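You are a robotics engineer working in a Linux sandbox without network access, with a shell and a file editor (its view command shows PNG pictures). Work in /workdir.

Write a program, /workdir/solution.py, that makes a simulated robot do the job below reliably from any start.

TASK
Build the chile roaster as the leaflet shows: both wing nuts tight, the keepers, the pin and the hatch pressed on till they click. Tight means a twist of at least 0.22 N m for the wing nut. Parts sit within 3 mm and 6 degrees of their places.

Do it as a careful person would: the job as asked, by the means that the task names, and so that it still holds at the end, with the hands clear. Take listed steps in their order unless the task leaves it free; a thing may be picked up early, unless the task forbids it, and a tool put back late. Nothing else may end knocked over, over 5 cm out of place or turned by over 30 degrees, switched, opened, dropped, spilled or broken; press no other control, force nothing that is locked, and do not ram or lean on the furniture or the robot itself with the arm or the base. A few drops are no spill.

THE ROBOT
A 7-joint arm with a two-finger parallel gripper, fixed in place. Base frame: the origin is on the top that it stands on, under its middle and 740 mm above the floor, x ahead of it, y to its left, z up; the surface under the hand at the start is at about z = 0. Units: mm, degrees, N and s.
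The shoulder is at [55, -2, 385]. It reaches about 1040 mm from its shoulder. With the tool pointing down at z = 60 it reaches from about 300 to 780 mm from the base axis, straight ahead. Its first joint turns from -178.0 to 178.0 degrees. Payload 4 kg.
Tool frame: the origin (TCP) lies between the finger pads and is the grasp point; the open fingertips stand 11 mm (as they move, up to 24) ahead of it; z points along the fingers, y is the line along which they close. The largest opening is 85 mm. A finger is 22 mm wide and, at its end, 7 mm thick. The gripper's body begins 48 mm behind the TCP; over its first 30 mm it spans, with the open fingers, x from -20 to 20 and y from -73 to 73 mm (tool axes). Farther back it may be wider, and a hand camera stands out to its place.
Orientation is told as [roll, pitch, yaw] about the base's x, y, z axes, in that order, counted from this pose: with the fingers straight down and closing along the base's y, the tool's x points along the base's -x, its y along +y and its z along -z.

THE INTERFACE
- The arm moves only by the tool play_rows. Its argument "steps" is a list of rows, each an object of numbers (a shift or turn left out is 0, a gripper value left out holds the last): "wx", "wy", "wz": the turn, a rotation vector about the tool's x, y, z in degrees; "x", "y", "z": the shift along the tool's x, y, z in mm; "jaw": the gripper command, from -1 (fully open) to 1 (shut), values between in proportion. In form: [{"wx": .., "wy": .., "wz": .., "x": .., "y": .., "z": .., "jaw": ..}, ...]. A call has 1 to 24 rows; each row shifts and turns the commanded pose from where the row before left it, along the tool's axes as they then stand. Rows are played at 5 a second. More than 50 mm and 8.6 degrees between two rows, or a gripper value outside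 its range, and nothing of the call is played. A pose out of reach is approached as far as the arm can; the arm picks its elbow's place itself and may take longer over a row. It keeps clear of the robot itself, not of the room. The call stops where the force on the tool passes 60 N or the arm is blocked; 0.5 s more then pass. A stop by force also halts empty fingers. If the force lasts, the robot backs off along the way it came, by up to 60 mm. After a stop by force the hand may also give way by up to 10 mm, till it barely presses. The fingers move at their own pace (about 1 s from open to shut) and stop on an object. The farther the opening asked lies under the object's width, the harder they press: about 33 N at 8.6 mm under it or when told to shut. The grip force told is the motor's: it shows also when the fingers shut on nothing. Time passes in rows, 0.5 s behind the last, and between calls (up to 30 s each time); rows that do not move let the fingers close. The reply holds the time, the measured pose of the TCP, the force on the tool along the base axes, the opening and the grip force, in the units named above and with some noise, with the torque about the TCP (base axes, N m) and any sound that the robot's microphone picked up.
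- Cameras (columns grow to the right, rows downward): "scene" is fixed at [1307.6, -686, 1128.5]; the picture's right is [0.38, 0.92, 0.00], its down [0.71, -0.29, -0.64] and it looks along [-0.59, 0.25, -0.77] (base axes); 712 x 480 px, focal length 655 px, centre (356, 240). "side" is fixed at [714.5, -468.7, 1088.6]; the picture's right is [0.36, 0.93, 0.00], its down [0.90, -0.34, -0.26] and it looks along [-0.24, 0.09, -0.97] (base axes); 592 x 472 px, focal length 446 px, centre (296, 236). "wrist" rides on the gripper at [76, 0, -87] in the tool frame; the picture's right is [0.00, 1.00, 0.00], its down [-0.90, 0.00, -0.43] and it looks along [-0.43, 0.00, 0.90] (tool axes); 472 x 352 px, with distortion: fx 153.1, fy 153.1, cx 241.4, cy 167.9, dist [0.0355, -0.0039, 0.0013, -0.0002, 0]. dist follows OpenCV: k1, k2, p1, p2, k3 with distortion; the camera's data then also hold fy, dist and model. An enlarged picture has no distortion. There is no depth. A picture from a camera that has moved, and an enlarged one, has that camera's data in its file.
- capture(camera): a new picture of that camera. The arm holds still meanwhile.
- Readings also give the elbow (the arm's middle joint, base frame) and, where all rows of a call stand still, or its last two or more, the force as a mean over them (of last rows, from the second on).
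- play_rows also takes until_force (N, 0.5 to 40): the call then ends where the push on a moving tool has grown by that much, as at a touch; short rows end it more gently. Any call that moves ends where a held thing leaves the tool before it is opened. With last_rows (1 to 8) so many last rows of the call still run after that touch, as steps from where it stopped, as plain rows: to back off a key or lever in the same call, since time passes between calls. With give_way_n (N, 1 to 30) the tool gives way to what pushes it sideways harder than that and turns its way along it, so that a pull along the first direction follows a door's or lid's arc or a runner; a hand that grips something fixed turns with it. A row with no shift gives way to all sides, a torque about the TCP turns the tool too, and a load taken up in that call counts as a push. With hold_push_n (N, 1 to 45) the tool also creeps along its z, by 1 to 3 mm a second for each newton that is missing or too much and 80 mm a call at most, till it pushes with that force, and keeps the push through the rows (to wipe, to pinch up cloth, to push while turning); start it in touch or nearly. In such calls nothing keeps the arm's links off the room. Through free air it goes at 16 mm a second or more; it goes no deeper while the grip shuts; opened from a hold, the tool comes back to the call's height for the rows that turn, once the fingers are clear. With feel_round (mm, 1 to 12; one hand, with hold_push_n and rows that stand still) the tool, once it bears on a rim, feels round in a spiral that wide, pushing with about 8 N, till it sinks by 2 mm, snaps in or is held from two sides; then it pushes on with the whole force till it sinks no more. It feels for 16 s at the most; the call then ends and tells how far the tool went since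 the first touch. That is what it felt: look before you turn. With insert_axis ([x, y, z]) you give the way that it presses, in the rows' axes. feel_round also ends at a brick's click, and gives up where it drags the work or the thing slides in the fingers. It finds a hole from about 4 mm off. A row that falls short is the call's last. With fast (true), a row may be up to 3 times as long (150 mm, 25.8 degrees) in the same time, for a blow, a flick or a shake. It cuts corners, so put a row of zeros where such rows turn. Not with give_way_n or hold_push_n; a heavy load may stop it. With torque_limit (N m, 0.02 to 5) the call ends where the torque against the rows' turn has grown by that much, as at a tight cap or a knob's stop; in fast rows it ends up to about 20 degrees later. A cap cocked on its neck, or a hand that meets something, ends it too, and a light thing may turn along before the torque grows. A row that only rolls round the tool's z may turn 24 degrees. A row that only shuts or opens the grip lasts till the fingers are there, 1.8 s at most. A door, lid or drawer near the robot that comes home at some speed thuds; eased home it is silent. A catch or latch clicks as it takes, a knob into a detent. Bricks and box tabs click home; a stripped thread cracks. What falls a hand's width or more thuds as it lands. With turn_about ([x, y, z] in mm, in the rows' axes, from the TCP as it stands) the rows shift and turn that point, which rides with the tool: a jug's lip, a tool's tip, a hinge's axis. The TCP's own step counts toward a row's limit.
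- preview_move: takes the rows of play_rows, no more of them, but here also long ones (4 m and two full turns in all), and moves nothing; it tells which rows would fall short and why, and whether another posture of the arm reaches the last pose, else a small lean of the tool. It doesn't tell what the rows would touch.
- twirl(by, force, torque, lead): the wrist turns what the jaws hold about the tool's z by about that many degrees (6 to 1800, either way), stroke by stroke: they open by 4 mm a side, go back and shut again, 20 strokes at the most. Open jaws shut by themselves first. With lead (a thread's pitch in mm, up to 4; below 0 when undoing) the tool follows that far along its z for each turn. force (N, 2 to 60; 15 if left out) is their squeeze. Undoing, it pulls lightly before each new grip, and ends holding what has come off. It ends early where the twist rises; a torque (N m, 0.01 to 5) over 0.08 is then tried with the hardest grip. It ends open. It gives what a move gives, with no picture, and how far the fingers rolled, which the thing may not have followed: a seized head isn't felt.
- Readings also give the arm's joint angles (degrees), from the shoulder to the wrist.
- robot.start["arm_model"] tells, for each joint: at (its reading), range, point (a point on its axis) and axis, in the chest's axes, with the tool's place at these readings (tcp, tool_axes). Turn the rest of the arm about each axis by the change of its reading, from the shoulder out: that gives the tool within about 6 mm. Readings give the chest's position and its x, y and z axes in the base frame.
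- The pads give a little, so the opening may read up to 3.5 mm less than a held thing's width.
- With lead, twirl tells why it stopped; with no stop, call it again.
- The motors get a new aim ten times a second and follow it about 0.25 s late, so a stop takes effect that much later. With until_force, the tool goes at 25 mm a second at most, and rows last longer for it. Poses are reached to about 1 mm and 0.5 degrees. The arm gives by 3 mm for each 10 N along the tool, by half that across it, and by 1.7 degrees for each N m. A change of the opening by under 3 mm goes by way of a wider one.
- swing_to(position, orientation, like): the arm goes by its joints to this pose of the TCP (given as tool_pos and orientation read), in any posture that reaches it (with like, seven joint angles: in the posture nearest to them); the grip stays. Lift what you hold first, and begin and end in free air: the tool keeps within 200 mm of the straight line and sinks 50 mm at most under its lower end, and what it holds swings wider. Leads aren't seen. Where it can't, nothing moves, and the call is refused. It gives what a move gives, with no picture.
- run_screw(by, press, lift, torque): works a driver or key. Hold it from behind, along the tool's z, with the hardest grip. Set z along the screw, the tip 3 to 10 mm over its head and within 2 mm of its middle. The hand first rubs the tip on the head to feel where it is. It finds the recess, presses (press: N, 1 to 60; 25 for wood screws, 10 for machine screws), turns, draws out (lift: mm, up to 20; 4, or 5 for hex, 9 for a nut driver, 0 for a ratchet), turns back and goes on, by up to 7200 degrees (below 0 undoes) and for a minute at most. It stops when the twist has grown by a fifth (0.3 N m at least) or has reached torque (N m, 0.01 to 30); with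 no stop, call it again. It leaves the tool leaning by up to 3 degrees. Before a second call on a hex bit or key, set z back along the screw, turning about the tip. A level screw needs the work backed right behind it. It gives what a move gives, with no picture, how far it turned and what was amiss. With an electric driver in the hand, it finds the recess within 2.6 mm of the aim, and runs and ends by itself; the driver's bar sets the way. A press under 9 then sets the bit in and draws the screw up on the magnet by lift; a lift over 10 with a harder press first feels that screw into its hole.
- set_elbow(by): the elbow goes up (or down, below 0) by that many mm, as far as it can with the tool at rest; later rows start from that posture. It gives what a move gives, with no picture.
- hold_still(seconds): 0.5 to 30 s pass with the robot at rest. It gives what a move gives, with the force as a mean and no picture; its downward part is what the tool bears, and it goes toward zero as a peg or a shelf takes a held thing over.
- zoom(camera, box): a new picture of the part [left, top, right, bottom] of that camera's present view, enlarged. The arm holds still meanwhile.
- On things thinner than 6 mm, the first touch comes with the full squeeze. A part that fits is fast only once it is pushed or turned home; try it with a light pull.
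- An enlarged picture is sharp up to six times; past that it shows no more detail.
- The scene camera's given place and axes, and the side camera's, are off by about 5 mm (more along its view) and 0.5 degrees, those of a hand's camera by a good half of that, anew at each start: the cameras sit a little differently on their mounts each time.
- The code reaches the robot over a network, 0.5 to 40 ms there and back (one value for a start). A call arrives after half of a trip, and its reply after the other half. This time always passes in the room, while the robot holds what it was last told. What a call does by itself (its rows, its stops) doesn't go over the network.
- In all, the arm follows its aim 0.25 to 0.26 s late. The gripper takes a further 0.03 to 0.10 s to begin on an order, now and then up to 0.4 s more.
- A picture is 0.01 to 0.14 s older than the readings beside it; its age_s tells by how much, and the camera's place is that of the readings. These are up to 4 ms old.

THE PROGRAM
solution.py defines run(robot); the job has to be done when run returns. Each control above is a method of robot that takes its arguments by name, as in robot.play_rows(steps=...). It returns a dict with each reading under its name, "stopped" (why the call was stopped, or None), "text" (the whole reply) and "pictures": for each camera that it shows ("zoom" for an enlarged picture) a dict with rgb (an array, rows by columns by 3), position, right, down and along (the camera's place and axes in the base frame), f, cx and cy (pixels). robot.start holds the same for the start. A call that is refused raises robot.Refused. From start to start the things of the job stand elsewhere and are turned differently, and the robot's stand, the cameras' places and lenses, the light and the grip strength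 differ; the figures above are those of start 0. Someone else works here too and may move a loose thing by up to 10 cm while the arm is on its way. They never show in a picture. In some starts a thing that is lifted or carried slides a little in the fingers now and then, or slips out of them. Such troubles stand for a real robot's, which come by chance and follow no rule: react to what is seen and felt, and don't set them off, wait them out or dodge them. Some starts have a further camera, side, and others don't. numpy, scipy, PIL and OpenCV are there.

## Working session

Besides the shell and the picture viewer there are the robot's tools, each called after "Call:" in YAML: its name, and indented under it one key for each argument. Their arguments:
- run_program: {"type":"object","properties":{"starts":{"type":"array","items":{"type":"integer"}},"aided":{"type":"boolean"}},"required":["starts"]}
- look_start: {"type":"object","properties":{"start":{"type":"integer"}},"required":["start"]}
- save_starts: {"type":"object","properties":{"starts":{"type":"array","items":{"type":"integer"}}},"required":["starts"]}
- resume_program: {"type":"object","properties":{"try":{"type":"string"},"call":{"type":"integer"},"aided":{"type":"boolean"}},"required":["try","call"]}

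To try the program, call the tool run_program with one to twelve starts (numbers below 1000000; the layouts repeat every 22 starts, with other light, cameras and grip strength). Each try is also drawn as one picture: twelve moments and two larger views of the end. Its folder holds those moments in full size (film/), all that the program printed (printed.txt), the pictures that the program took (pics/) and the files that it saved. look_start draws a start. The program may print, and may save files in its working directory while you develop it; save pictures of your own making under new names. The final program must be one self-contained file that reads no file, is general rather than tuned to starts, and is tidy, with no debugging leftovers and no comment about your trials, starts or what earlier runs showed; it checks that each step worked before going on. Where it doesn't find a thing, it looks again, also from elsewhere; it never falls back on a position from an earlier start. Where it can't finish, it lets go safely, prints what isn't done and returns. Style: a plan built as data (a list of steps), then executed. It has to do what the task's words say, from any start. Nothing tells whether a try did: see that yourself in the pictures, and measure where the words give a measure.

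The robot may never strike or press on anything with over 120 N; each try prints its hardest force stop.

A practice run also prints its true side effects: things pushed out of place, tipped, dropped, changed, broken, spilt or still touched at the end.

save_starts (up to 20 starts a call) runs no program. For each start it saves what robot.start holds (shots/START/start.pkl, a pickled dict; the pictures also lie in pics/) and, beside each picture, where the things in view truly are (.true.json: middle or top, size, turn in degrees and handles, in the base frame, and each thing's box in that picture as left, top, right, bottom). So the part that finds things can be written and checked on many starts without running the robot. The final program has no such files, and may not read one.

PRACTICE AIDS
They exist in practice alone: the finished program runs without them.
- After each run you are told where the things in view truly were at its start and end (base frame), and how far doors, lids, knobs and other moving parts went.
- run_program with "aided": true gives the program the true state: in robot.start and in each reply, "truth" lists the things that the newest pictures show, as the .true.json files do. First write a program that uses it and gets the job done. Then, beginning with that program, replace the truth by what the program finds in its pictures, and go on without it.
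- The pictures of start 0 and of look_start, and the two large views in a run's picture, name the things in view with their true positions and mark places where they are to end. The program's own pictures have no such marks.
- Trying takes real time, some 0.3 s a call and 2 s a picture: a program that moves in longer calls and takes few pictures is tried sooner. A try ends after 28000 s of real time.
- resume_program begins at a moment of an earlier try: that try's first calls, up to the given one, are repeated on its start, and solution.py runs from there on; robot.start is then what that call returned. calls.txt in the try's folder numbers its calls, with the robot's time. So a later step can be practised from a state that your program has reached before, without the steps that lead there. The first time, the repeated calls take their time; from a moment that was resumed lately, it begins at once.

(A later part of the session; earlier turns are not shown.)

```bash
cd /workdir && cat src/h_skills.py
```

```text
# ----------------------------------------------------------------------------
# Fetching a part and fitting it, and setting things right after a setback.
# ----------------------------------------------------------------------------

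GIVE = 0.7           # the arm gives by up to so many mm for each N
HOME = 3.5           # a part that stops this near to its place is taken to be in


class Fitter:
    """parts: what is fitted so far, by name; jobs: the work on each nut. The part in hand goes from source to goal."""

    def __init__(self, robot):
        self.cell = Cell(robot)
        self.arm, self.eyes = self.cell.arm, Eyes(self.cell)
        self.survey, self.parts, self.jobs = Survey(self.eyes), {}, {}
        self.grip = self.source = self.goal = None
        self.heard = 0

    def carry_on(self):
        """Notes where the held thing is now, and checks that it is still held."""
        thing = self.cell.held
        thing.pose = self.arm.pose @ self.cell.in_hand
        if self.arm.is_empty or "left the tool" in (self.arm.stopped or ""):
            raise Setback(f"the {thing.kind} slipped out")

    def present_grip(self):
        return replace(self.grip, pose=inverse(self.cell.in_hand))

    def take_hold(self, thing):
        cell, arm, grip = self.cell, self.arm, self.grip
        arm.open(grip.width + grip.spare)
        cell.travel(thing.pose @ grip.pose @ shift(0, 0, -STAND_OFF))
        if not thing.host:
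            self.eyes.confirm(thing)
        tool = thing.pose @ grip.pose
        arm.move(tool @ shift(0, 0, 10 - STAND_OFF))
        arm.line(tool, 5, rest=1, until_force=6)
        if apart(arm.pose, tool)[0] < 4:
            arm.shut()
        note("gripped", arm.width, grip.width, (inverse(tool) @ arm.pose)[:3, 3], arm.force)
        if abs(arm.width - grip.width) > 3.5:
            self.open_and_leave()
            if not thing.host:
                cell.things.remove(thing)
            raise Setback(f"the fingers missed the {thing.kind}")
        cell.in_hand = shift((inverse(arm.pose) @ tool)[:3, 3] * (1, 0, 1)) @ inverse(grip.pose)

    def open_and_leave(self):
        self.arm.open(self.grip.width + self.grip.spare)
        self.cell.held = None
        self.arm.move(self.arm.pose @ shift(0, 0, -STAND_OFF), 15, rest=2)

    def pick(self, thing):
        """Grips the thing and lifts it off its station, but not into anything that stands over it."""
        cell, arm = self.cell, self.arm
        self.take_hold(thing)
        cell.held = thing
        path = [shift(-self.source.way * up) @ arm.aim for up in np.arange(1.5, self.source.stroke + 16, 2)]
        rooms = [cell.room(cell.moving(tool), 4) for tool in path] + [-np.inf]
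        top = next(i for i, room in enumerate(rooms) if room > 0 and rooms[i + 1] < min(room - 0.2, 3) or i == len(path) - 1)
        arm.move(path[top], 10, rest=2)

    def stops(self, thing, rests=FIRM_RESTS):
        """Stations on the table where the thing may be put down to be gripped anew. A lying pin is lower than a slanted fingertip."""
        cell, stations = self.cell, []
        for (cost, spot), rest, yaw in itertools.product(cell.free_spots(thing), rests[thing.kind], range(0, 360, 45)):
            spins, slack = (range(0, 360, 30), 8.5) if thing.kind == "pin" and abs(rest[2, 2]) < 0.5 else ([0], 0)
            place = shift(*spot, 0) @ turn(Z, yaw) @ rest
            stations += [Station(cell.one("stand"), place @ turn(Z, spin), stroke=10, cost=cost, slack=slack) for spin in spins]
        return [station for station in stations if cell.room([(thing.shape, station.pose)], 8, [thing]) >= 8]

    def shoves(self, thing):
        """Ways to draw a thing over the table with the shut fingertips: the tool at the start and the move, the best first."""
        cell, hand, tools, ways = self.cell, hand_at(0), [], []
        aside = cross(unit((thing.middle - SHOULDER) * (1, 1, 0)), Z)
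        for lean, slant, spin in itertools.product(range(0, 70, 10), range(-32, 33, 8), (0, 90, -90)):
            tool = turn(Z, slant) @ turn(aside, lean) @ frame(aside, -Z) @ turn(Z, spin)
            tool = placed(tool, thing.middle - apply(tool, (0, 0, tip_reach(0))))
            tool = shift(0, 0, 3 - lowest([(hand, tool)])) @ tool
            if cell.can_reach(tool):
                tools.append(((lean / 40) ** 2 + abs(slant) / 60 + abs(spin) / 200, tool))
        for move in prism([point for radius in (30, 50, 80, 130) for point in circle(radius, n=18)], 2, [0]):
            if cell.room([(thing.shape, shift(share * move) @ thing.pose) for share in (0.2, 0.4, 0.6, 0.8, 1)], 3, [thing]) >= 3:
                cost = cell.spot_costs(thing, (thing.middle + move)[None, :2], -30)[0]
                if cost < np.inf:
                    ways.append((cost + 5 * (not can_grip(cell, thing, shift(move - 10 * unit(move)) @ thing.pose)), move))
        for (_, tool), (_, move) in sorted(itertools.product(tools, ways), key=lambda pair: pair[0][0] + pair[1][0]):
            while posture(tool) is not None and gap(hand, tool, thing.shape, thing.pose, 7) < 7:
                tool = shift(-3 * unit(move)) @ tool
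            path = [shift(share * move + up * Z) @ tool for share in (0, 1, 0.4, 0.7) for up in (0, 30)]
            if all(cell.room([(hand, step)], 4, [thing]) >= 4 and cell.can_reach(step) for step in path):
                yield tool, move

    def shove(self, things):
        """Shifts one of these things, which no grip can take as they lie, to a better place; it is then to be found anew."""
        cell, arm = self.cell, self.arm
        for thing, tool, move in ((thing, *shove) for thing in things for shove in self.shoves(thing)):
            arm.shut()
            cell.travel(shift(0, 0, 30) @ tool)
            if arm.line(tool, 5, until_force=4):
                arm.line(shift(move) @ tool, 5, until_force=6)
            note("shove", move, arm.pose[:3, 3] - tool[:3, 3], angle_between(tool[:3, 2], -Z), arm.force, arm.stopped)
            arm.move(shift(30 * Z - 4 * unit(move)) @ arm.pose, 10)
            return cell.things.remove(thing)
        cell.things.remove(things[0])

    def route(self, thing, goals):
        """The cost of taking this thing to a goal, the station it starts from, the first grip and where that leads."""
        source = Station(self.cell.one("stand"), thing.pose, stroke=6)
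        if apart(thing.pose, goals[0].pose)[0] < goals[0].stroke:
            source = replace(goals[0], place=inverse(goals[0].host.pose) @ thing.pose)
        cost, grip, station = find_route(self.cell, thing, source, self.stops(thing), goals)
        return cost, source, grip, station

    def fetch(self, kind, goals):
        """Takes the handiest loose part of this kind, with a grip that suits one of the goals."""
        loose = [thing for thing in self.cell.every(kind) if not thing.host]
        if not loose:
            raise Setback(f"no {kind} is found")
        loose = [thing for thing in loose if apart(thing.pose, goals[0].pose)[0] < 60] or loose
        for _ in range(4):
            routes = []
            for thing in loose:
                with contextlib.suppress(Setback):
                    routes.append((*self.route(thing, goals), thing))
            if not routes:
                break
            cost, self.source, self.grip, self.goal, thing = min(routes, key=lambda route: route[0])
            note("route", kind, cost, "lean", angle_between((thing.pose @ self.grip.pose)[:3, 2], -Z), angle_between((self.goal.pose @ self.grip.pose)[:3, 2], -Z), self.grip.width, self.grip.spare, self.goal in goals)
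            self.pick(thing)
            if self.goal in goals:
                return thing
            self.put_down(self.goal)
            loose = [thing]
        self.shove(loose)
        raise Setback(f"no grip leads the {kind} to its place")

    def tool_for(self, station, short):
        return shift(-station.way * short) @ station.pose @ inverse(self.cell.in_hand)

    def offset(self, station):
        """How far the held thing is short of the station, and beside the way there."""
        self.carry_on()
        miss = self.cell.held.pose[:3, 3] - station.pose[:3, 3]
        return -miss @ station.way, miss - station.way * (miss @ station.way)

    def hover(self, station):
        """A pose of the tool short of the station, raised as far as need be for its camera to see what it holds."""
        cell, options = self.cell, []
        for up in (0, 25, 50):
            tool = shift(0, 0, up) @ self.tool_for(station, station.stroke + 14)
            cell.held.pose = tool @ cell.in_hand
            if not up or cell.can_reach(tool):
                options.append((self.eyes.share_seen("wrist", cell.held, tool) - up / 300, up, tool))
        note("hover", [option[0] for option in options])
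        return max(options)[2]

    def centre_on(self, station, onward, aside=0 * X):
        """Moves the held thing onward, and most of the way to the station's axis or to a line this far aside of it."""
        self.arm.move(shift(station.way * onward + 0.7 * (aside - self.offset(station)[1])) @ self.arm.aim, 5, rest=1)

    def bring(self, station):
        """Takes the held thing to just short of where it goes in, by what the cameras see of both."""
        cell = self.cell
        cell.travel(self.hover(station))
        self.carry_on()
        self.eyes.sight()
        if awkwardness(cell, cell.held, station, self.present_grip(), -2) is None:
            raise Setback(f"the {cell.held.kind} has slid too far in the fingers")
        self.arm.move(self.tool_for(station, station.stroke + 7), 8, rest=1)
        for _ in range(2):
            self.centre_on(station, 2)
        note("over", self.offset(station))

    def push(self, station, force, past, stride=2.5, **options):
        """Moves the held thing in until it meets this force or is this far past its place; returns how far short it is."""
        arm = self.arm
        arm.line(shift(station.way * (self.offset(station)[0] + past)) @ arm.aim, stride, until_force=force, **options)
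        note("pushed", force, self.offset(station), arm.force, arm.width, arm.stopped and arm.stopped[18:50])
        return self.offset(station)[0]

    def let_go(self, lead):
        """Opens the fingers with the tool's aim this far ahead of the tool, and draws back."""
        self.arm.move(placed(self.arm.aim, self.arm.pose[:3, 3] + lead), rest=1)
        self.carry_on()
        self.open_and_leave()

    def put_down(self, station):
        """Lowers the held thing until it bears, or the fingertips all but touch the table."""
        thing = self.cell.held
        self.cell.travel(self.tool_for(station, station.stroke + 20))
        self.push(station, 2.5, min(8, lowest([(hand_at(self.arm.width), self.tool_for(station, 0))]) - 0.5))
        self.let_go(0 * Z)
        thing.pose = placed(station.pose, (*thing.pose[:2, 3], station.pose[2, 3]))
        self.eyes.confirm(thing)

    def has_clicked(self):
        """Whether the part that is being put in was last heard to click."""
        return self.arm.sounds[self.heard:][-1:] in (["snap"], ["click"])

    def side_steps(self, station):
        """Lifts the held part off the rim where it has caught, and sets it over a new spot each time that it's asked."""
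        ring = prism(circle(1.4, n=7)[[0, 3, 6, 2, 5, 1, 4]], 2, [0])
        for aside in [0 * X, *apply(frame(station.pose[:3, 1], station.way), ring)]:
            self.centre_on(station, -2.5, aside)
            self.centre_on(station, 0.5, aside)
            yield True

    def press_home(self, station, click):
        """Presses the held part in, trying and feeling for its place if need be; returns whether it is in."""
        arm, side_steps = self.arm, self.side_steps(station)
        short = self.push(station, 4, 5)
        while short > station.stroke - 3.5 and next(side_steps, False):
            short = self.push(station, 3, 5, 1.5)
        if short > HOME and not self.has_clicked():
            arm.press(station.way, 9, feel_round=3)
            short = self.offset(station)[0]
            note("felt", self.offset(station), arm.force, arm.stopped, arm.sounds)
        for force in (10, 16, 26):
            if click and not self.has_clicked() and -HOME - 1.5 < short < HOME + 3:
                short = self.push(station, force, min(short, 0) + 2 + force * GIVE)
        return self.has_clicked() if click else abs(short) < HOME

    def relieve(self, station, unloaded):
        """Yields to what pushes the held part across its way."""
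        arm = self.arm
        for _ in range(4):
            arm.follow([arm.aim], rest=2)
            load = arm.force - unloaded
            load -= station.way * (load @ station.way)
            note("  load", load @ station.pose[:3, :3], self.offset(station)[1] @ station.pose[:3, :3])
            if norm(load) < 1.2:
                return
            arm.move(shift(0.25 * load) @ arm.aim)

    def slide_home(self, station):
        """Slides the held part, which meets no stop, to its place; returns whether it is there."""
        arm, side_steps = self.arm, self.side_steps(station)
        arm.follow([arm.aim], rest=3)
        unloaded, short = arm.force, self.offset(station)[0]
        for _ in range(16):
            before, short = short, self.push(station, 2.5, 0, 1.5)
            self.relieve(station, unloaded)
            caught = before - short < 0.7 and short > station.stroke - 6
            if abs(short) < 0.8 or caught and not next(side_steps, False):
                break
        note("slid", self.offset(station))
        return abs(self.offset(station)[0]) < 2

    def draw_back(self, station):
        self.arm.move(shift(-station.way * (station.stroke + 14 - self.offset(station)[0])) @ self.arm.aim, 5)

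    def insert(self, station, step):
        for _ in range(3):
            self.bring(station)
            self.heard = len(self.arm.sounds)
            if self.slide_home(station) if step.slides else self.press_home(station, step.click):
                return
            self.draw_back(station)
        raise Setback(f"the {step.kind} doesn't go in")

    def mount(self, step):
        host = self.parts[step.host]
        if host.kind == "drum":
            self.eyes.examine(host)
        thing = self.fetch(step.kind, [Station(host, step.place @ turn(Z, angle), step.along, step.stroke) for angle in step.twins])
        station = self.goal
        self.insert(station, step)
        self.let_go(station.way * 1.8 * step.click)
        if host.kind == "drum" and step.click:
            self.eyes.examine(host)
        self.eyes.inspect(thing, station)
        off = norm(apply(thing.pose, [0 * X, thing.shape.middle]) - apply(station.pose, [0 * X, thing.shape.middle])).min()
        tilt = angle_between(thing.pose[:3, 2], station.pose[:3, 2])
        note("sits", off, tilt, self.arm.sounds[self.heard:])
        if off > HOME or tilt > 7 + 4 * step.slides or step.click and not self.has_clicked():
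            raise Setback(f"the {step.kind} doesn't sit right")
        thing.pose, thing.host, self.parts[step.name] = station.pose, host, thing

    def level(self, drum, hatch):
        """Turns the drum by the hatch's knob until the hatch is uppermost."""
        for _ in range(3):
            self.eyes.examine(drum)
            lean = np.degrees(np.arcsin(drum.pose[2, 1]))
            note("lean", lean)
            if abs(lean) < 3:
                return
            self.take_hold(hatch)
            self.arm.move(drum.pose @ turn(X, -lean) @ inverse(drum.pose) @ self.arm.aim, 1.5, rest=2)
            self.open_and_leave()
            self.cell.move(drum, drum.pose @ turn(X, -lean))

    def press_again(self, thing):
        """Presses on the top of a fitted part with the shut fingertips."""
        cell, arm = self.cell, self.arm
        station = Station(thing, ORIGIN, stroke=0)
        tips = [shift(0, 0, thing.shape.high[2]) @ turn(Z, spin) @ turn(Y, lean) @ DOWN @ shift(0, 0, -tip_reach(0))
                for lean in (0, 10, -10) for spin in range(0, 360, 45)]
        tip = next((tip for tip in tips if awkwardness(cell, thing, station, Grip(tip, 0, 0, 0, False), 3) is not None), None)
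        if tip is None:
            raise Setback(f"there is no room to press the {thing.kind}")
        arm.shut()
        cell.travel(shift(0, 0, 12) @ thing.pose @ tip)
        arm.line(shift(0, 0, -9) @ thing.pose @ tip, 1.5, until_force=8)
        note("pressed", thing.kind, (arm.pose @ inverse(tip) @ inverse(thing.pose))[:3, 3], arm.force, arm.sounds)
        arm.move(shift(0, 0, 25) @ arm.pose, 10)

    def set_aside(self):
        """Puts the held thing down: in a firm rest if its grip allows that, else where it was, else in any rest."""
        cell, thing, grip = self.cell, self.cell.held, self.present_grip()

        def leaning(station):
            return angle_between((station.pose @ grip.pose)[:3, 2], -Z)

        was = [self.source] if self.source.host.kind == "stand" else []
        for stations in (self.stops(thing), was, self.stops(thing, OTHER_RESTS)):
            for station in sorted(stations, key=lambda station: station.cost + (leaning(station) / 32) ** 2):
                if leaning(station) < 70 and awkwardness(cell, thing, station.release, grip, 0.3) is not None:
                    return self.put_down(station)
        hanging = self.arm.pose @ cell.in_hand
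        low = lowest([(thing.shape, hanging)])
        self.put_down(Station(cell.one("stand"), placed(hanging, (*cell.free_spots(thing)[0][1], hanging[2, 3] - low))))

    def rise(self):
        """Takes the hand straight up, as far as it can, clear of all that stands on the table."""
        arm = self.arm
        for rise in np.arange(ALL_CLEAR + 70 - lowest(self.cell.moving(arm.pose)), 5, -25):
            if self.cell.can_reach(shift(0, 0, rise) @ arm.pose):
                return arm.line(shift(0, 0, rise) @ arm.pose, 5, until_force=15)

    def empty_hand(self):
        """Puts down what the hand holds, or notes where it has dropped, and takes the hand clear."""
        cell, arm, thing, goal = self.cell, self.arm, self.cell.held, self.goal
        if thing:
            arm.shut()
            beyond = apart(arm.pose @ cell.in_hand, goal.pose)[0] - goal.stroke
            caught = abs(arm.width - self.grip.width) > 3.5 and cell.room([(hand_at(arm.width), arm.pose)], 2) < 2
            if caught:
                self.open_and_leave()
            if caught or arm.is_empty:
                cell.held = None
                if beyond < 30 and goal.host.kind != "stand":
                    with contextlib.suppress(Setback):
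                        self.eyes.inspect(thing, goal)
                else:
                    cell.things.remove(thing)
            else:
                if beyond < 5:
                    self.draw_back(goal)
                self.set_aside()
        self.rise()

    def recover(self):
        place = self.arm.pose[:3, 3]
        if self.grip:
            self.grip.cost += 1
        self.empty_hand()
        self.survey.recheck(place)
```

```bash
cd /workdir && cat src/i_nut.py src/j_plan.py
```

```text
# ----------------------------------------------------------------------------
# Wing nuts. The upright leaves no room to twirl the hand, so the nut goes down
# by short strokes, each with the hold that suits the way its wings stand.
# ----------------------------------------------------------------------------

PITCH, THREAD = 1.0, 6.0
SEAT = shift(0, 0, FOOT_TOP - PLATE_TOP)     # of a nut on its upright
SNUG, FELT, FIRM, TIGHT = 0.13, 0.17, 0.27, 0.35     # N m
STIFFENING = 0.007           # a snug nut gains at least so many N m for each degree
HUB_LAG = 23.0               # the wings trail a hold on the hub by this angle
LIFT = 21.0


@dataclass(eq=False)
class Hold:
    """pose: the tool in the nut's frame. gain: how far the nut turns beyond the hand. bears: the twist that it can give."""
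    pose: np.ndarray
    opening: float
    cost: float
    gain: float
    bears: float
    press: float = 0.0

    def at(self, angle):
        """The tool over the seat. The weak hold on one wing leans out as it nears the upright."""
        lean = 0 if self.bears > SNUG else np.clip(abs(angle) - 52, 0, 42)
        return turn(Z, angle) @ turn_about((14, 0, 17.5), Y, lean) @ self.pose


def make_holds():
    """Holds on one wing, pressing on both wings, on hub and wing, and across the wings so that shutting turns the nut."""
    holds = []
    for side in (0, 180):
        def tips(lag, out, up, lean, width):
            return turn(Z, -lag) @ shift(out, 0, up) @ turn(Y, lean) @ turn(Z, side) @ DOWN @ shift(0, 0, -tip_reach(width))

        holds.append(Hold(tips(0, 19.8, 11, 0, 3), 13, 0, 0, SNUG))
        holds.append(Hold(tips(0, 10, 12.9, 0, 3), 13, 8, -16, TIGHT, press=10))
        for lean, out, up in ((0, 8, 3), (8, 8, 3.7), (15, 8, 4.8), (22, 7, 6), (30, 5, 7.4)):
            holds.append(Hold(tips(15, out, up, lean, 14), 24, lean / 3, -10, TIGHT if lean > 10 else FIRM))
        for lean, (lag, opening) in itertools.product((0, 8, 15, 22), ((86, 43), (77, 43), (66, 42), (54, 39), (40, 33))):
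            gain = (lag - HUB_LAG) * np.clip((82 - lag) / 20, 0, 1)
            holds.append(Hold(tips(lag, 0, 4.5 + lean / 10, lean, 14), opening, lean / 2 + max(0, lag - 66), gain, FIRM))
    return holds


HOLDS = make_holds()


class NutJob:
    """Runs down and tightens one nut. failures counts the strokes of each hold that failed or left it short of tight."""

    def __init__(self, fitter, nut):
        self.cell, self.arm, self.eyes, self.nut = fitter.cell, fitter.arm, fitter.eyes, nut
        self.roll_at, self.failures = functools.cache(self.roll_at), collections.Counter()
        self.tightness = 0.0

    @property
    def seat(self):
        return self.nut.host.pose @ SEAT

    def height(self, pose):
        return np.clip((inverse(self.seat) @ pose)[2, 3], 0, THREAD + 1)

    def angle(self, pose):
        """How far this pose is turned about the stud."""
        pose = inverse(self.seat) @ pose
        return np.degrees(np.arctan2(-pose[0, 1], pose[1, 1]))

    def look(self):
        """Finds the build and the way the wings stand; returns whether the nut was seen."""
        eyes, nut, bodies = self.eyes, self.nut, []
        views = [eyes.zoom("wrist", apply(self.seat, box((-30, 22), (-36, 36), (0, 25))), 0)]
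        eyes.refit_build(views)
        for extra in range(0, 180, 15):
            bodies.append(Body(nut.shape, nut.pose @ turn(Z, extra), (0.1, 0.1, 10, 0.25, 0.25, 1)))
            fit(bodies[-1:], views, self.cell.scenery(nut), reach=3)
            if bodies[-1].support > 0.85:
                break
        body = max(bodies, key=lambda body: body.support)
        trace("nut", [body], views, [nut.pose])
        if body.support > 0.6:
            nut.pose = self.seat @ shift(0, 0, self.height(blend(nut.pose, body.pose, 0.25))) @ turn(Z, self.angle(body.pose))
        return body.support > 0.6

    def find_nut(self):
        self.eyes.come_to_see(self.nut)
        if not self.look() and not any(self.eyes.go_and_see(self.nut, distance) and self.look() for distance in (190, 260)):
            self.cell.things.remove(self.nut)
            raise Setback("the nut isn't seen on its stud")

    def roll_at(self, hold, angle):
        """The hand's roll with this hold on the nut at this angle; None if there is no room."""
        tool = self.seat @ hold.at(angle)
        opened = hand_at(hold.opening)
        if self.cell.can_reach(tool) and self.cell.can_reach(shift(0, 0, LIFT + THREAD) @ tool):
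            if self.cell.room([(opened, tool), (opened, shift(0, 0, LIFT) @ tool)], 1.5, [self.nut]) >= 1.5:
                return roll(posture(tool))
        return None

    def best_stroke(self, snug):
        """The hold that turns the nut farthest, or a snug one hardest, with the angles where its stroke starts and ends."""
        options = []
        for hold, start in itertools.product(HOLDS, wrap(self.angle(self.nut.pose) + np.array([0, 180]))):
            end = first = 4 * int(np.ceil(start / 4 - 0.35))
            if (hold.bears == SNUG if snug else hold.press) or self.roll_at(hold, first) is None:
                continue
            while self.roll_at(hold, end - 4) is not None and abs(self.roll_at(hold, end - 4) - self.roll_at(hold, end)) < 60:
                end -= 4
            if start - end > 5:
                worth = start - end + hold.gain
                if snug:
                    worth = min(start - end + min(0, hold.gain), 35) + 18 * (hold.bears == TIGHT)
                detour = abs(self.roll_at(hold, first) - roll(self.arm.joints)) / (40 if snug else 12)
                options.append((worth - hold.cost - detour - 12 * self.failures[hold], hold, start, end))
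        if not options:
            raise Setback("there is no room to turn the nut")
        return max(options, key=lambda option: option[0])[1:]

    def twist(self):
        return (self.arm.torque + cross(self.arm.pose[:3, 3] - self.seat[:3, 3], self.arm.force) / 1000)[2]

    def wrench(self, hold, path, angle, end):
        """Turns a snug nut on in small steps while the hold lasts; returns the angle reached and the most twist held."""
        arm, twists = self.arm, []
        while (hold.press or arm.width > 11) and angle - 3 >= end and sum(twists[-3:]) < 3 * TIGHT:
            angle -= 3
            arm.follow([path(angle)], rest=2)
            twists.append(self.twist())
            note("  ", angle, twists[-1], arm.width, arm.force)
        for _ in range(4):
            arm.follow([arm.aim])
            twists.append(self.twist())
        note("  rest", twists[-4:])
        return angle, np.convolve(twists, np.full(4, 0.25), "valid").max()

    def stroke(self, hold, start, end):
        """Turns the nut until it is tight or the stroke ends; returns the twist that it took, if it is snug."""
        arm, nut = self.arm, self.nut
        level = self.seat @ shift(0, 0, self.height(nut.pose))

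        def path(angle, up=-hold.press):
            return shift(0, 0, up) @ level @ hold.at(angle)

        def arc(first, last, stride, *up):
            return thinned([path(angle, *up) for angle in np.linspace(first, last, 90)], stride)

        if abs(arm.width - hold.opening) > 3:
            arm.open(hold.opening)
        self.cell.travel(path(start, LIFT), rest=1)
        angle, twist = start, 0.0
        if arm.line(path(start, 0), 5, until_force=6):
            widths = [*np.arange(hold.opening - 5, 6, -5), 0, 0]
            shutting = [path(start - 0.2 * i, 0) for i in range(1, len(widths) + 1)]
            pressing = [path(start - 0.2 * len(widths), -depth) for depth in np.arange(2, hold.press + 1, 2)]
            arm.follow(shutting + pressing + arc(start - 0.2 * len(widths), end, 8.2), widths=widths, torque_limit=SNUG)
            angle = start - 120 + wrap(self.angle(arm.pose) - self.angle(path(start)) + 120)
            note("stroke", HOLDS.index(hold), start, end, "to", angle, "w", arm.width, arm.force, "q3", arm.joints[2], arm.stopped and arm.stopped[:50])
            if "torque" in (arm.stopped or ""):
                angle, twist = self.wrench(hold, path, angle, end) if hold.bears > SNUG else (angle, SNUG)
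                note("twist", twist)
            turned = start - angle + hold.gain * np.clip((36 - arm.width) / 21, 0, 1) ** 0.5
            nut.pose = level @ shift(0, 0, -turned / 360 * PITCH) @ turn(Z, start - turned)
            self.total += turned
            if hold.press:
                arm.line(path(angle + 6, 0), 3)
            arm.open(min(hold.opening, arm.width + 10))
        else:
            note("landed", arm.force)
        square = start - ((self.angle(path(start)) + 90) % 180 - 90)
        back = np.clip(square if hold.bears > SNUG else 0, angle, start)
        arm.follow([path(angle, LIFT / 2), path(angle, LIFT), path(angle, LIFT), *arc(angle, back, 16, LIFT)], fast=True)
        return twist

    def is_tight(self, twist, turned):
        """Judges by the twist that a stroke met, or by an earlier one and how far the nut has turned since."""
        if twist < FELT and turned > 8:
            self.tightness = 0.0
        elif self.tightness > FELT:
            self.tightness += STIFFENING * min(turned, 12)
        self.tightness = max(self.tightness, twist)
        note("tightness", self.tightness, twist, turned) if twist else 0
        return self.tightness >= max(FIRM, 0.32 - 0.01 * self.failures.total())

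    def run(self):
        twist, self.total = 0.0, 0
        self.roll_at.cache_clear()
        self.find_nut()
        for _ in range(70):
            hold, start, end = self.best_stroke(twist > 0.6 * SNUG or self.tightness > FELT)
            try:
                twist = self.stroke(hold, start, end)
            except Setback:
                self.failures[hold] += 2
                raise
            if twist or hold.bears > SNUG:
                self.find_nut()
                note("nut at", self.angle(self.nut.pose), self.height(self.nut.pose), "total", self.total)
            if self.is_tight(twist, (start - self.angle(self.nut.pose) + 30) % 180 - 30):
                return
            self.failures[hold] += twist > FELT
        raise Setback("the nut doesn't get tight")


# ----------------------------------------------------------------------------
# The plan, in the leaflet's order. Left and right are as the leaflet shows them.
# ----------------------------------------------------------------------------


@dataclass(eq=False)
class TakeStock:
    name: str

    def do(self, fitter):
        fitter.survey.begin()
        fitter.parts[self.name] = fitter.cell.one("base")


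@dataclass(eq=False)
class Fit:
    """Puts a part at its place in the host's frame, going in by stroke. twins: turns about its z that fit alike."""
    name: str
    kind: str
    host: str
    place: np.ndarray
    stroke: float
    twins: tuple = (0,)
    along: np.ndarray = field(default_factory=lambda: -Z)
    click: bool = False
    slides: bool = False

    def do(self, fitter):
        fitter.mount(self)


@dataclass(eq=False)
class Tighten:
    name: str
    nut: str

    def do(self, fitter):
        nut = fitter.parts.pop(self.nut)
        try:
            fitter.jobs.setdefault(nut, NutJob(fitter, nut)).run()
        finally:
            if nut in fitter.cell.things:
                fitter.parts[self.nut] = nut
        fitter.parts[self.name] = nut


@dataclass(eq=False)
class Level:
    name: str

    def do(self, fitter):
        fitter.level(fitter.parts["drum"], fitter.parts["hatch"])
        fitter.parts[self.name] = fitter.parts["drum"]


@dataclass(eq=False)
class Secure:
    """Presses these parts again for as long as fewer clicks than theirs have held."""
    name: str
    clicked: tuple

    def do(self, fitter):
        def loosened():
            return len(fitter.arm.sounds) - 2 * fitter.arm.sounds.count("pop") < len(self.clicked)

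        for name in self.clicked:
            if loosened():
                fitter.press_again(fitter.parts[name])
        if loosened():
            raise Setback("a part that came loose doesn't click again")
        fitter.parts[self.name] = None


ON_FOOT = SEAT @ shift(0, 0, THREAD) @ turn(Z, 10)
ON_FORK = shift(FORK_X - STUD_X, 0, KEEPER_Z - PLATE_TOP)
PLAN = [
    TakeStock("base"),
    Fit("left upright", "upright", "base", turn(Z, 180) @ shift(STUD_X, 0, PLATE_TOP), 18),
    Fit("right upright", "upright", "base", shift(STUD_X, 0, PLATE_TOP), 18),
    Fit("left wing nut", "nut", "left upright", ON_FOOT, 8, (0, 180)),
    Tighten("tightening the left wing nut", "left wing nut"),
    Fit("right wing nut", "nut", "right upright", ON_FOOT, 8, (0, 180)),
    Tighten("tightening the right wing nut", "right wing nut"),
    Fit("flame spreader", "spreader", "base", shift(0, 0, PLATE_TOP), 12, (0, 180)),
    Fit("drum", "drum", "base", shift(0, 0, AXLE_Z), 25),
    Fit("left keeper", "keeper", "left upright", ON_FORK, 12, (0, 180), click=True),
    Fit("right keeper", "keeper", "right upright", ON_FORK, 12, (0, 180), click=True),
    Fit("crank", "crank", "drum", shift(HUB_X, 0, 0), 35, along=-X, slides=True),
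    Fit("linch pin", "pin", "drum", shift(HOLE_X, 0, -9.9), 15, range(0, 360, 30), click=True),
    Fit("hatch", "hatch", "drum", shift(0, 0, 38.9), 8, (0, 180), click=True),
    Level("turning the hatch uppermost"),
    Secure("making sure of the clicks", ("left keeper", "right keeper", "linch pin", "hatch")),
]


def run(robot):
    fitter, setbacks, troubled = begin(robot), collections.Counter(), False
    while todo := [step for step in PLAN if step.name not in fitter.parts]:
        step = todo[0]
        if setbacks[step.name] >= 8 or sum(setbacks.values()) >= 30:
            break
        try:
            if troubled and fitter.parts:
                fitter.recover()
            save(fitter, step.name)
            step.do(fitter)
            troubled = False
        except Exception as trouble:
            note_trace(trouble)
            print(f"{step.name}: {trouble}")
            note("SETBACK", step.name, trouble)
            setbacks[step.name] += 1
            troubled = True
    for _ in range(3 * bool(fitter.parts)):
            fitter.empty_hand()
            break
    print("Not done: " + ", ".join(step.name for step in todo) if todo else "The roaster is built.")
```

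```bash
cd /workdir && cat src/c_vision.py src/g_eyes.py
```

```text
# ----------------------------------------------------------------------------
# Fitting shapes to pictures by their edges.
# ----------------------------------------------------------------------------


@dataclass(eq=False)
class Camera:
    """How far a camera's given pose may be off, the weight of its pictures, and its correction in its own axes."""
    doubt: tuple
    trust: float = 1.0
    fix: np.ndarray = field(default_factory=lambda: np.eye(4))


class View:
    """One undistorted picture, with the things that may hide others in it."""

    def __init__(self, picture, camera, blockers=()):
        self.rgb = np.ascontiguousarray(picture["rgb"], np.uint8)
        self.given = shift(picture["position"])
        axes = np.array([picture[key] for key in ("right", "down", "along")]).T
        self.given[:3, :3] = Rotation.from_matrix(axes).as_matrix()
        self.f, self.centre = picture["f"], np.array([picture["cx"], picture["cy"]]) - 0.5
        self.size = np.array(self.rgb.shape[1::-1])
        self.camera, self.blockers = camera, list(blockers)

    @property
    def pose(self):
        return self.given @ self.camera.fix

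    def project(self, points):
        """Pixels and depths of points."""
        P = apply(inverse(self.pose), points)
        depth = np.maximum(P[..., 2], 1.0)
        return P[..., :2] / depth[..., None] * self.f + self.centre, depth

    def lift(self, pixels, height):
        """The points at this height that the pixels show."""
        pose = self.pose
        xy = (np.asarray(pixels, float) - self.centre) / self.f
        ray = xy @ pose[:3, :2].T + pose[:3, 2]
        return pose[:3, 3] + ray * ((height - pose[2, 3]) / np.minimum(ray[..., 2:], -0.05))

    def contains(self, pixels, margin=3):
        return ((pixels >= margin) & (pixels < self.size - margin)).all(-1)

    def unblocked(self, points, others=()):
        """Which points nothing hides; others are further (shape, pose) pairs."""
        eye, free = self.pose[:3, 3], np.ones(len(points), bool)
        ray = unit(points - eye)
        for shape, pose in [*self.blockers, *others]:
            near = free & (norm(cross(ray, apply(pose, shape.middle) - eye)) < shape.radius)
            if near.any():
                back = inverse(pose)
                free[near] = ~shape.hides(apply(back, points[near]), apply(back, eye))
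        return free

    def outline(self, shape, pose, others=(), most=450):
        """The shape's visible edge samples: points and directions in its own frame."""
        P, D = shape.edges[:2]
        i, rim = shape.facing(apply(inverse(pose), self.pose[:3, 3]))
        i = i[self.contains(self.project(apply(pose, P[i]))[0])]
        i = evenly(i, min(most, len(i)))
        i = i[self.unblocked(apply(pose, P[i]), [(shape, pose), *others])]
        return P[i], D[i], rim[i]

    def normals(self, points, directions):
        """Pixels and depths of edge samples, with their unit normals in the picture."""
        pixels, depth = self.project(points)
        along = unit(self.project(points + 0.1 * directions)[0] - pixels)
        return pixels, depth, np.c_[-along[:, 1], along[:, 0]]

    def steps(self, pixels, normals, reach, keep=5):
        """Offsets and strengths of the clearest changes of colour along each normal."""
        stride = max(1.0, reach / 24)
        offsets = np.arange(-int(reach / stride) - 2, int(reach / stride) + 3) * stride
        low, high = np.maximum([pixels.min(0) - reach - 8, pixels.max(0) + reach + 8], 0).astype(int)
        image = np.sqrt(self.rgb[low[1]:high[1], low[0]:high[0]].astype(np.float32) + 12)
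        image, line = cv2.GaussianBlur(image, (0, 0), 0.6 * stride), 0
        for side in (-2.0, -1.0, 0.0, 1.0, 2.0):
            start = pixels - low + side * np.c_[normals[:, 1], -normals[:, 0]]
            grid = (start[:, None] + offsets[:, None] * normals[:, None]).astype(np.float32)
            line = line + cv2.remap(image, grid, None, cv2.INTER_LINEAR, borderMode=cv2.BORDER_REPLICATE) / 5
        slope = norm(line[:, 2:] - line[:, :-2])
        before, here, after = slope[:, :-2], slope[:, 1:-1], slope[:, 2:]
        strength = np.where((here > before) & (here >= after), here - 0.7 * np.median(slope, 1)[:, None], 0)
        place = offsets[2:-2] + stride * (after - before) / np.maximum(4 * here - 2 * before - 2 * after, 1e-6)
        best = np.argsort(-strength, 1)[:, :keep]
        return np.take_along_axis(place, best, 1), np.maximum(np.take_along_axis(strength, best, 1), 0)


@dataclass(eq=False)
class Body:
    """A shape at a pose. doubt: how far it may be off, as turns about its pivot and shifts in the given axes.

    riders are further (shape, pose in the body's frame) pairs that go along with it.
    """
    shape: Shape
    pose: np.ndarray
    doubt: tuple = (0.01, 0.01, 10, 10, 10, 0.01)
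    axes: np.ndarray = field(default_factory=lambda: np.eye(3))
    riders: tuple = ()
    pivot: np.ndarray = None
    support: float = 0.0
    samples: int = 0

    @property
    def centre(self):
        return apply(self.pose, self.shape.middle if self.pivot is None else self.pivot)

    @property
    def parts(self):
        return [(self.shape, self.pose), *((shape, self.pose @ pose) for shape, pose in self.riders)]


def match(view, body, others, reach):
    """Pairs the body's visible edge samples with candidate edges in the picture."""
    parts, lines = body.parts, []
    for i, (shape, pose) in enumerate(parts):
        P, D, rim = view.outline(shape, pose, [*others, *parts[:i], *parts[i + 1:]])
        lines.append((apply(pose, P), D @ pose[:3, :3].T, rim))
    points, directions, rim = (np.concatenate(column) for column in zip(*lines))
    if len(points) < 6:
        return None
    P, (pixels, depth, normals) = apply(inverse(body.pose), points), view.normals(points, directions)
    offsets, strength = view.steps(pixels, normals, max(4.0, reach * view.f / depth.mean()))
    trust = strength ** 2 / (strength ** 2 + 0.35 ** 2) * (0.4 + 0.6 * strength / (strength.max(1)[:, None] + 1e-6))
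    return P, normals, np.sum(pixels * normals, 1)[:, None] + offsets, trust * np.where(rim, 1, 0.6)[:, None]


def residuals(view, body, matched, spread):
    """Each sample's miss of its edge in mm, its weight, and how the miss grows as the point moves."""
    P, normals, targets, trust = matched
    points, pose = apply(body.pose, P), view.pose
    pixels, depth = view.project(points)
    scale = depth / view.f
    misses = (np.sum(pixels * normals, 1)[:, None] - targets) * scale[:, None]
    width = np.hypot(spread, 0.7 * scale)
    odds = trust * np.exp(-0.5 * (misses / width[:, None]) ** 2)
    total = odds.sum(1)
    miss = (odds * misses).sum(1) / (total + 1e-9)
    weight = total / (total + 0.25) / width ** 2
    slant = np.sum((pixels - view.centre) * normals, 1) / view.f
    return points, miss, weight, np.c_[normals, -slant] @ pose[:3, :3].T, width


def fit(bodies, views, others=(), cameras=(), reach=6.0):
    """Moves the bodies, and corrects the cameras, until the edges lie on those in the views."""
    unknowns = [*bodies, *cameras]
    prior = 1 / np.concatenate([np.array(u.doubt, float) for u in unknowns]) ** 2
    moved = np.zeros(len(prior))
    stages = [r for r in (reach, reach / 2, reach / 4) if r > 1.6] + [1.2, 0.8]
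    for stage in stages:
        pairs = [(view, b, match(view, body, [p for o in bodies if o is not body for p in o.parts] + list(others), stage))
                 for view in views for b, body in enumerate(bodies)]
        pairs = [pair for pair in pairs if pair[2] is not None]
        for spread in np.array([0.55, 0.5, 0.42, 0.35, 0.3, 0.25]) * stage:
            H, g = np.diag(prior), prior * moved
            for view, b, matched in pairs:
                body = bodies[b]
                points, miss, weight, grow, _ = residuals(view, body, matched, spread)
                J = np.zeros((len(miss), len(prior)))
                lever = np.radians(cross(points - body.centre, grow))
                J[:, 6 * b:6 * b + 6] = np.c_[lever @ body.axes, grow @ body.axes]
                for c, camera in enumerate(cameras, len(bodies)):
                    if camera is view.camera:
                        pose = view.pose
                        lever = np.radians(cross(points - pose[:3, 3], grow))
                        J[:, 6 * c:6 * c + 6] = -np.c_[lever @ pose[:3, :3], grow @ pose[:3, :3]]
                weight = weight * min(1, 40 / len(miss)) ** 0.5 * min(1, stage / 8) * view.camera.trust
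                H, g = H + J.T @ (J * weight[:, None]), g + J.T @ (miss * weight)
            step = -np.linalg.solve(H, g)
            moved += step
            for body, (w, v) in zip(bodies, step.reshape(-1, 2, 3)):
                body.pose = shift(body.axes @ v) @ turn_about(body.centre, body.axes @ w) @ body.pose
            for camera, (w, v) in zip(cameras, step.reshape(-1, 2, 3)[len(bodies):]):
                camera.fix = camera.fix @ shift(v) @ turn(w)
    for b, body in enumerate(bodies):
        hits = [residuals(view, body, matched, 0.35) for view, k, matched in pairs if k == b]
        hits = np.concatenate([weight * width ** 2 for _, _, weight, _, width in hits] or [np.zeros(0)])
        body.samples, body.support = len(hits), np.sum(hits > 0.35) / max(len(hits), 25)


# ----------------------------------------------------------------------------
# Looking: enlarged pictures of things, and their poses from these.
# ----------------------------------------------------------------------------

IN_FINGERS = (4, 8, 3, 1.5, 0.6, 3)
DRUM_PLAY = (10, 0.1, 0.2, 1.0, 0.5, 0.2)
LOCALLY = (0.01, 0.01, 0.01, 1.5, 1.5, 1.5)     # how far a corrected fixed camera may be off in one enlarged picture
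SEEN, WELL_SEEN, PLAIN = 0.5, 0.6, 0.85         # shares of a thing's edges that lie on edges in the pictures


def stitch(tiles, f):
    """One picture of focal length f from a square of overlapping enlarged ones, evened out in brightness."""
    low = np.array([[-np.array([t["cx"], t["cy"]]) * f / t["f"] for t in row] for row in tiles])
    high = low + [[np.array(t["rgb"].shape[1::-1]) * f / t["f"] for t in row] for row in tiles]
    corner = np.array([low[:, 0, 0].max(), low[0, :, 1].max()])
    width, height = (np.array([high[:, -1, 0].min(), high[-1, :, 1].min()]) - corner).astype(int)
    canvas = np.zeros((height, width, 3), np.float16)
    for tile, start, end in zip(itertools.chain(*tiles), (low - corner).reshape(-1, 2), (high - corner).reshape(-1, 2)):
        (left, top), (right, bottom), ratio = np.maximum(start, 0).astype(int), end.astype(int), f / tile["f"]
        window = canvas[top:bottom, left:right]
        to = np.c_[ratio * np.eye(2), start - (left, top) + (ratio - 1) / 2]
        part = cv2.warpAffine(np.float32(tile["rgb"]) + 1, to, window.shape[1::-1], borderMode=cv2.BORDER_REPLICATE)
        shared = (window[..., 1] > 0) & (np.abs(part[..., 1] - 130) < 85)
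        window[:] = part * (np.median(window[shared] / part[shared], 0) if shared.sum() > 50 else 1)
    canvas *= np.mean([tile["rgb"].mean() for tile in itertools.chain(*tiles)]) / canvas.mean(dtype=float)
    return {**tiles[0][0], "rgb": np.minimum(canvas, 255), "f": f, "cx": -corner[0], "cy": -corner[1]}


class Eyes:
    def __init__(self, cell):
        self.cell, self.arm = cell, cell.arm
        pictures = cell.robot.start["pictures"]
        self.fixed = [name for name in pictures if name != "wrist"]
        self.cameras = {name: Camera((0.6, 0.6, 0.6, 5, 5, 10), 0.35) for name in self.fixed}
        self.cameras["wrist"] = Camera((0.3, 0.3, 0.3, 3, 3, 4))
        self.whole = {name: View(pictures[name], self.cameras[name]) for name in pictures}
        self.mount = inverse(self.arm.pose) @ self.whole["wrist"].given

    def prospect(self, name, tool=None):
        """The whole view that a camera would have, with what of the robot stands in it."""
        view, tool = self.whole[name], self.arm.pose if tool is None else tool
        view.blockers = [(hand_at(self.arm.width, name != "wrist"), tool)]
        if name == "wrist":
            view.given = tool @ self.mount
        else:
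            view.blockers += self.arm.links()
        return view

    def enlarged(self, name, corner, size):
        area = np.r_[corner, corner + size].round().astype(int).tolist()
        return self.cell.robot.zoom(camera=name, box=area)["pictures"]["zoom"]

    def zoom(self, name, points, margin=8.0):
        """An enlarged picture that holds these points and a margin of so many mm."""
        whole = self.prospect(name)
        pixels, depth = whole.project(points)
        low, high = np.clip([pixels.min(0), pixels.max(0)], 0, whole.size)
        size = whole.size * np.clip(((high - low + 2 * margin * whole.f / np.median(depth)) / whole.size).max(), 1 / 6, 1)
        corner = np.clip((low + high - size) / 2, 0, whole.size - size)
        camera = self.cameras[name] if name == "wrist" else replace(self.cameras[name], doubt=LOCALLY)
        return View(self.enlarged(name, corner, size), camera, whole.blockers)

    def panorama(self, name):
        """A fixed camera's whole view, or the hand's view over its fingers, enlarged tile by tile."""
        whole = self.prospect(name)
        across, down = ((0.165, 0.485), (0, 0.325)) if name == "wrist" else ((0, 0.325, 0.65),) * 2
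        tiles = [[self.enlarged(name, whole.size * (u, v), 0.35 * whole.size) for u in across] for v in down]
        return View(stitch(tiles, whole.f / 0.35), self.cameras[name], whole.blockers)

    def share_seen(self, name, thing, tool=None):
        """How much of the thing's outline the camera has in plain sight."""
        view = self.prospect(name, tool)
        points = apply(thing.pose, thing.shape.cloud[::4])
        return np.mean(view.contains(view.project(points)[0]) & view.unblocked(points, self.cell.scenery(thing)))

    def close_ups(self, thing, margin, points=None):
        """Pictures of the thing, or of these points on it, from each fixed camera that sees it and last from the hand."""
        names = [name for name in self.fixed if self.share_seen(name, thing) > 0.25]
        return [self.zoom(name, thing.corners if points is None else points, margin) for name in [*names, "wrist"]]

    def go_and_see(self, thing, distance, floor=40, spins=range(-150, 151, 30)):
        """Goes to the handiest pose over this floor from which the hand's camera sees the thing; returns whether it did."""
        cell, options = self.cell, []
        aside = cross(unit((thing.middle - SHOULDER) * (1, 1, 0)), Z)
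        for tilt, spin in itertools.product((0, 20, 40, 55, -20), spins):
            tool = turn(aside, tilt) @ frame(aside, -Z) @ turn(Z, spin)
            tool = placed(tool, thing.middle - apply(tool, apply(self.mount, (0, -0.2 * distance, distance))))
            q = posture(tool)
            if q is not None:
                steep = angle_between(apply(tool, self.mount[:3, 3]) - thing.middle, Z)
                options.append((np.abs(q - self.arm.joints).max() / 60 + (steep / 25) ** 2, tool))
        for _, tool in sorted(options, key=lambda option: option[0]):
            shapes, margin = cell.moving(tool), 25 if floor < 100 else 50
            if lowest(shapes) > floor and cell.room(shapes, margin) >= margin and cell.can_reach(tool):
                if self.share_seen("wrist", thing, tool) > 0.5:
                    cell.travel(tool)
                    return True
        return False

    def come_to_see(self, thing):
        """Moves the hand, by a little if that will do, to where its camera sees the thing from near."""
        cell, here = self.cell, self.arm.pose
        over = thing.corners[:, 2].max() - lowest(cell.moving(here))
        options = []
        for x, y, z in itertools.product((0, -35, 35, -70), (0, -30, 30), (14, 45)):
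            move = (over + z) * Z + (here[:3, :2] @ (x, y)) * (1, 1, 0)
            if norm(here[:2, 3] + move[:2] - thing.middle[:2]) < 110:
                options.append((norm(move) / 400 - self.share_seen("wrist", thing, shift(move) @ here), shift(move) @ here))
        for cost, tool in sorted(options, key=lambda option: option[0]):
            if cost < -0.45 and cell.can_reach(tool) and cell.room(cell.moving(tool), 4) >= 4 and cell.line_is_free(here, tool):
                return self.arm.move(tool, rest=2)
        if not any(self.go_and_see(thing, distance) for distance in (180, 230, 300)):
            raise Setback(f"there is no place from which to see the {thing.kind}")

    def refit(self, thing, views, doubt, guesses=None, reach=6.0, **options):
        """The best fit from the thing's pose or from these poses, of which the first is the likeliest."""
        bodies = []
        for guess in guesses or [thing.pose]:
            bodies.append(Body(thing.shape, guess, doubt, **options))
            fit(bodies[-1:], views, self.cell.scenery(thing), reach=reach)
            if bodies[-1].support > PLAIN:
                break
        trace(thing.kind, sorted(bodies, key=lambda body: -body.support - 0.06 * (body is bodies[0]))[:1], views, [thing.pose], len(bodies))
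        return max(bodies, key=lambda body: body.support + 0.06 * (body is bodies[0]))

    def refit_build(self, views, *but):
        """Finds the base again by all that is fast on it; returns whether it was seen."""
        cell, base = self.cell, self.cell.one("base")
        fast = [thing for thing in cell.things if thing.host and thing.kind in ("upright", "spreader", "keeper") and thing not in but]
        body = Body(base.shape, base.pose, (0.01, 0.01, 0.6, 3, 3, 0.01), riders=[(t.shape, inverse(base.pose) @ t.pose) for t in fast])
        fit([body], views, cell.scenery(base, *fast), [view.camera for view in views if view.camera.doubt is LOCALLY], 6)
        trace("build", [body], views, [base.pose])
        if body.support > 0.45:
            cell.move(base, body.pose)
        return body.support > 0.45

    def confirm(self, thing):
        """Finds a loose thing again from where the hand is, or gives it up as lost."""
        if thing.lies_flat:
            body = self.refit(thing, [self.zoom("wrist", thing.corners, 12)], ON_TABLE, reach=8)
        if not thing.lies_flat or body.support < PLAIN:
            body = self.refit(thing, self.close_ups(thing, 12), (4, 4, 6, 4, 4, 1), reach=8)
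        thing.pose = body.pose
        if body.support < WELL_SEEN:
            self.cell.things.remove(thing)
            raise Setback(f"the {thing.kind} isn't where it was")

    def examine(self, drum):
        """Finds how the drum lies in its forks."""
        self.come_to_see(drum)
        views = self.close_ups(drum, 15)
        self.refit_build(views)
        guesses = [drum.pose @ turn(X, angle) for angle in (0, 7, -7, 15, -15, 24, -24)]
        body = self.refit(drum, views, DRUM_PLAY, guesses, axes=drum.pose[:3, :3])
        if body.support < 0.4:
            raise Setback("the drum isn't seen in its forks")
        self.cell.move(drum, body.pose)

    def inspect(self, thing, station):
        """Finds a part that was let go at or over its station, if need be by a search round it, or gives it up as lost."""
        cell, doubt = self.cell, (4, 4, 6, 1.5, 1.5, 2)
        thing.pose = station.pose
        self.come_to_see(thing)
        views = self.close_ups(thing, 25)
        self.refit_build(views)
        guesses = [shift(-share * station.stroke * station.way) @ station.pose @ turn(station.along, angle)
                   for angle in (0, 25, -25, 55, -55, 90) for share in (0, 0.4, 0.8)]
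        body = self.refit(thing, views, doubt, guesses)
        if body.support < 0.7:
            if any(self.go_and_see(thing, distance, ALL_CLEAR) for distance in (230, 300)):
                views += self.close_ups(thing, 40)
            found = locate(thing.kind, [Clues(view, [], 0.7) for view in views], cell.scenery(thing),
                           lambda points: points[:, 2] > 0, scattered(thing.shape, station.pose))[1]
            body = self.refit(thing, views, doubt, guesses[:1] + [body.pose] + [found] * (found is not None))
        thing.pose = body.pose
        if body.support < WELL_SEEN:
            cell.things.remove(thing)
            raise Setback(f"the {thing.kind} isn't seen at its place")

    def sight(self):
        """Finds the thing in the fingers, and what it goes on, in the same pictures."""
        cell, thing, tool = self.cell, self.cell.held, self.arm.pose
        views = self.close_ups(thing, 25)
        if not self.refit_build(views):
            raise Setback("the base isn't where it was")
        pads = (0, 0, tip_reach(self.arm.width) - 7)
        guesses = [shift(0, 0, -slide) @ tool @ turn_about(pads, Y, swing) @ cell.in_hand
                   for swing in (0, -15, 15, -35, 35, -60, 60) for slide in (0, 7)]
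        body = self.refit(thing, views, IN_FINGERS, guesses, axes=tool[:3, :3], pivot=apply(inverse(cell.in_hand), pads))
        if body.support < (WELL_SEEN if apart(body.pose, guesses[0])[1] < 10 else PLAIN):
            raise Setback(f"the {thing.kind} isn't seen well in the fingers")
        thing.pose, cell.in_hand = body.pose, inverse(tool) @ body.pose
```

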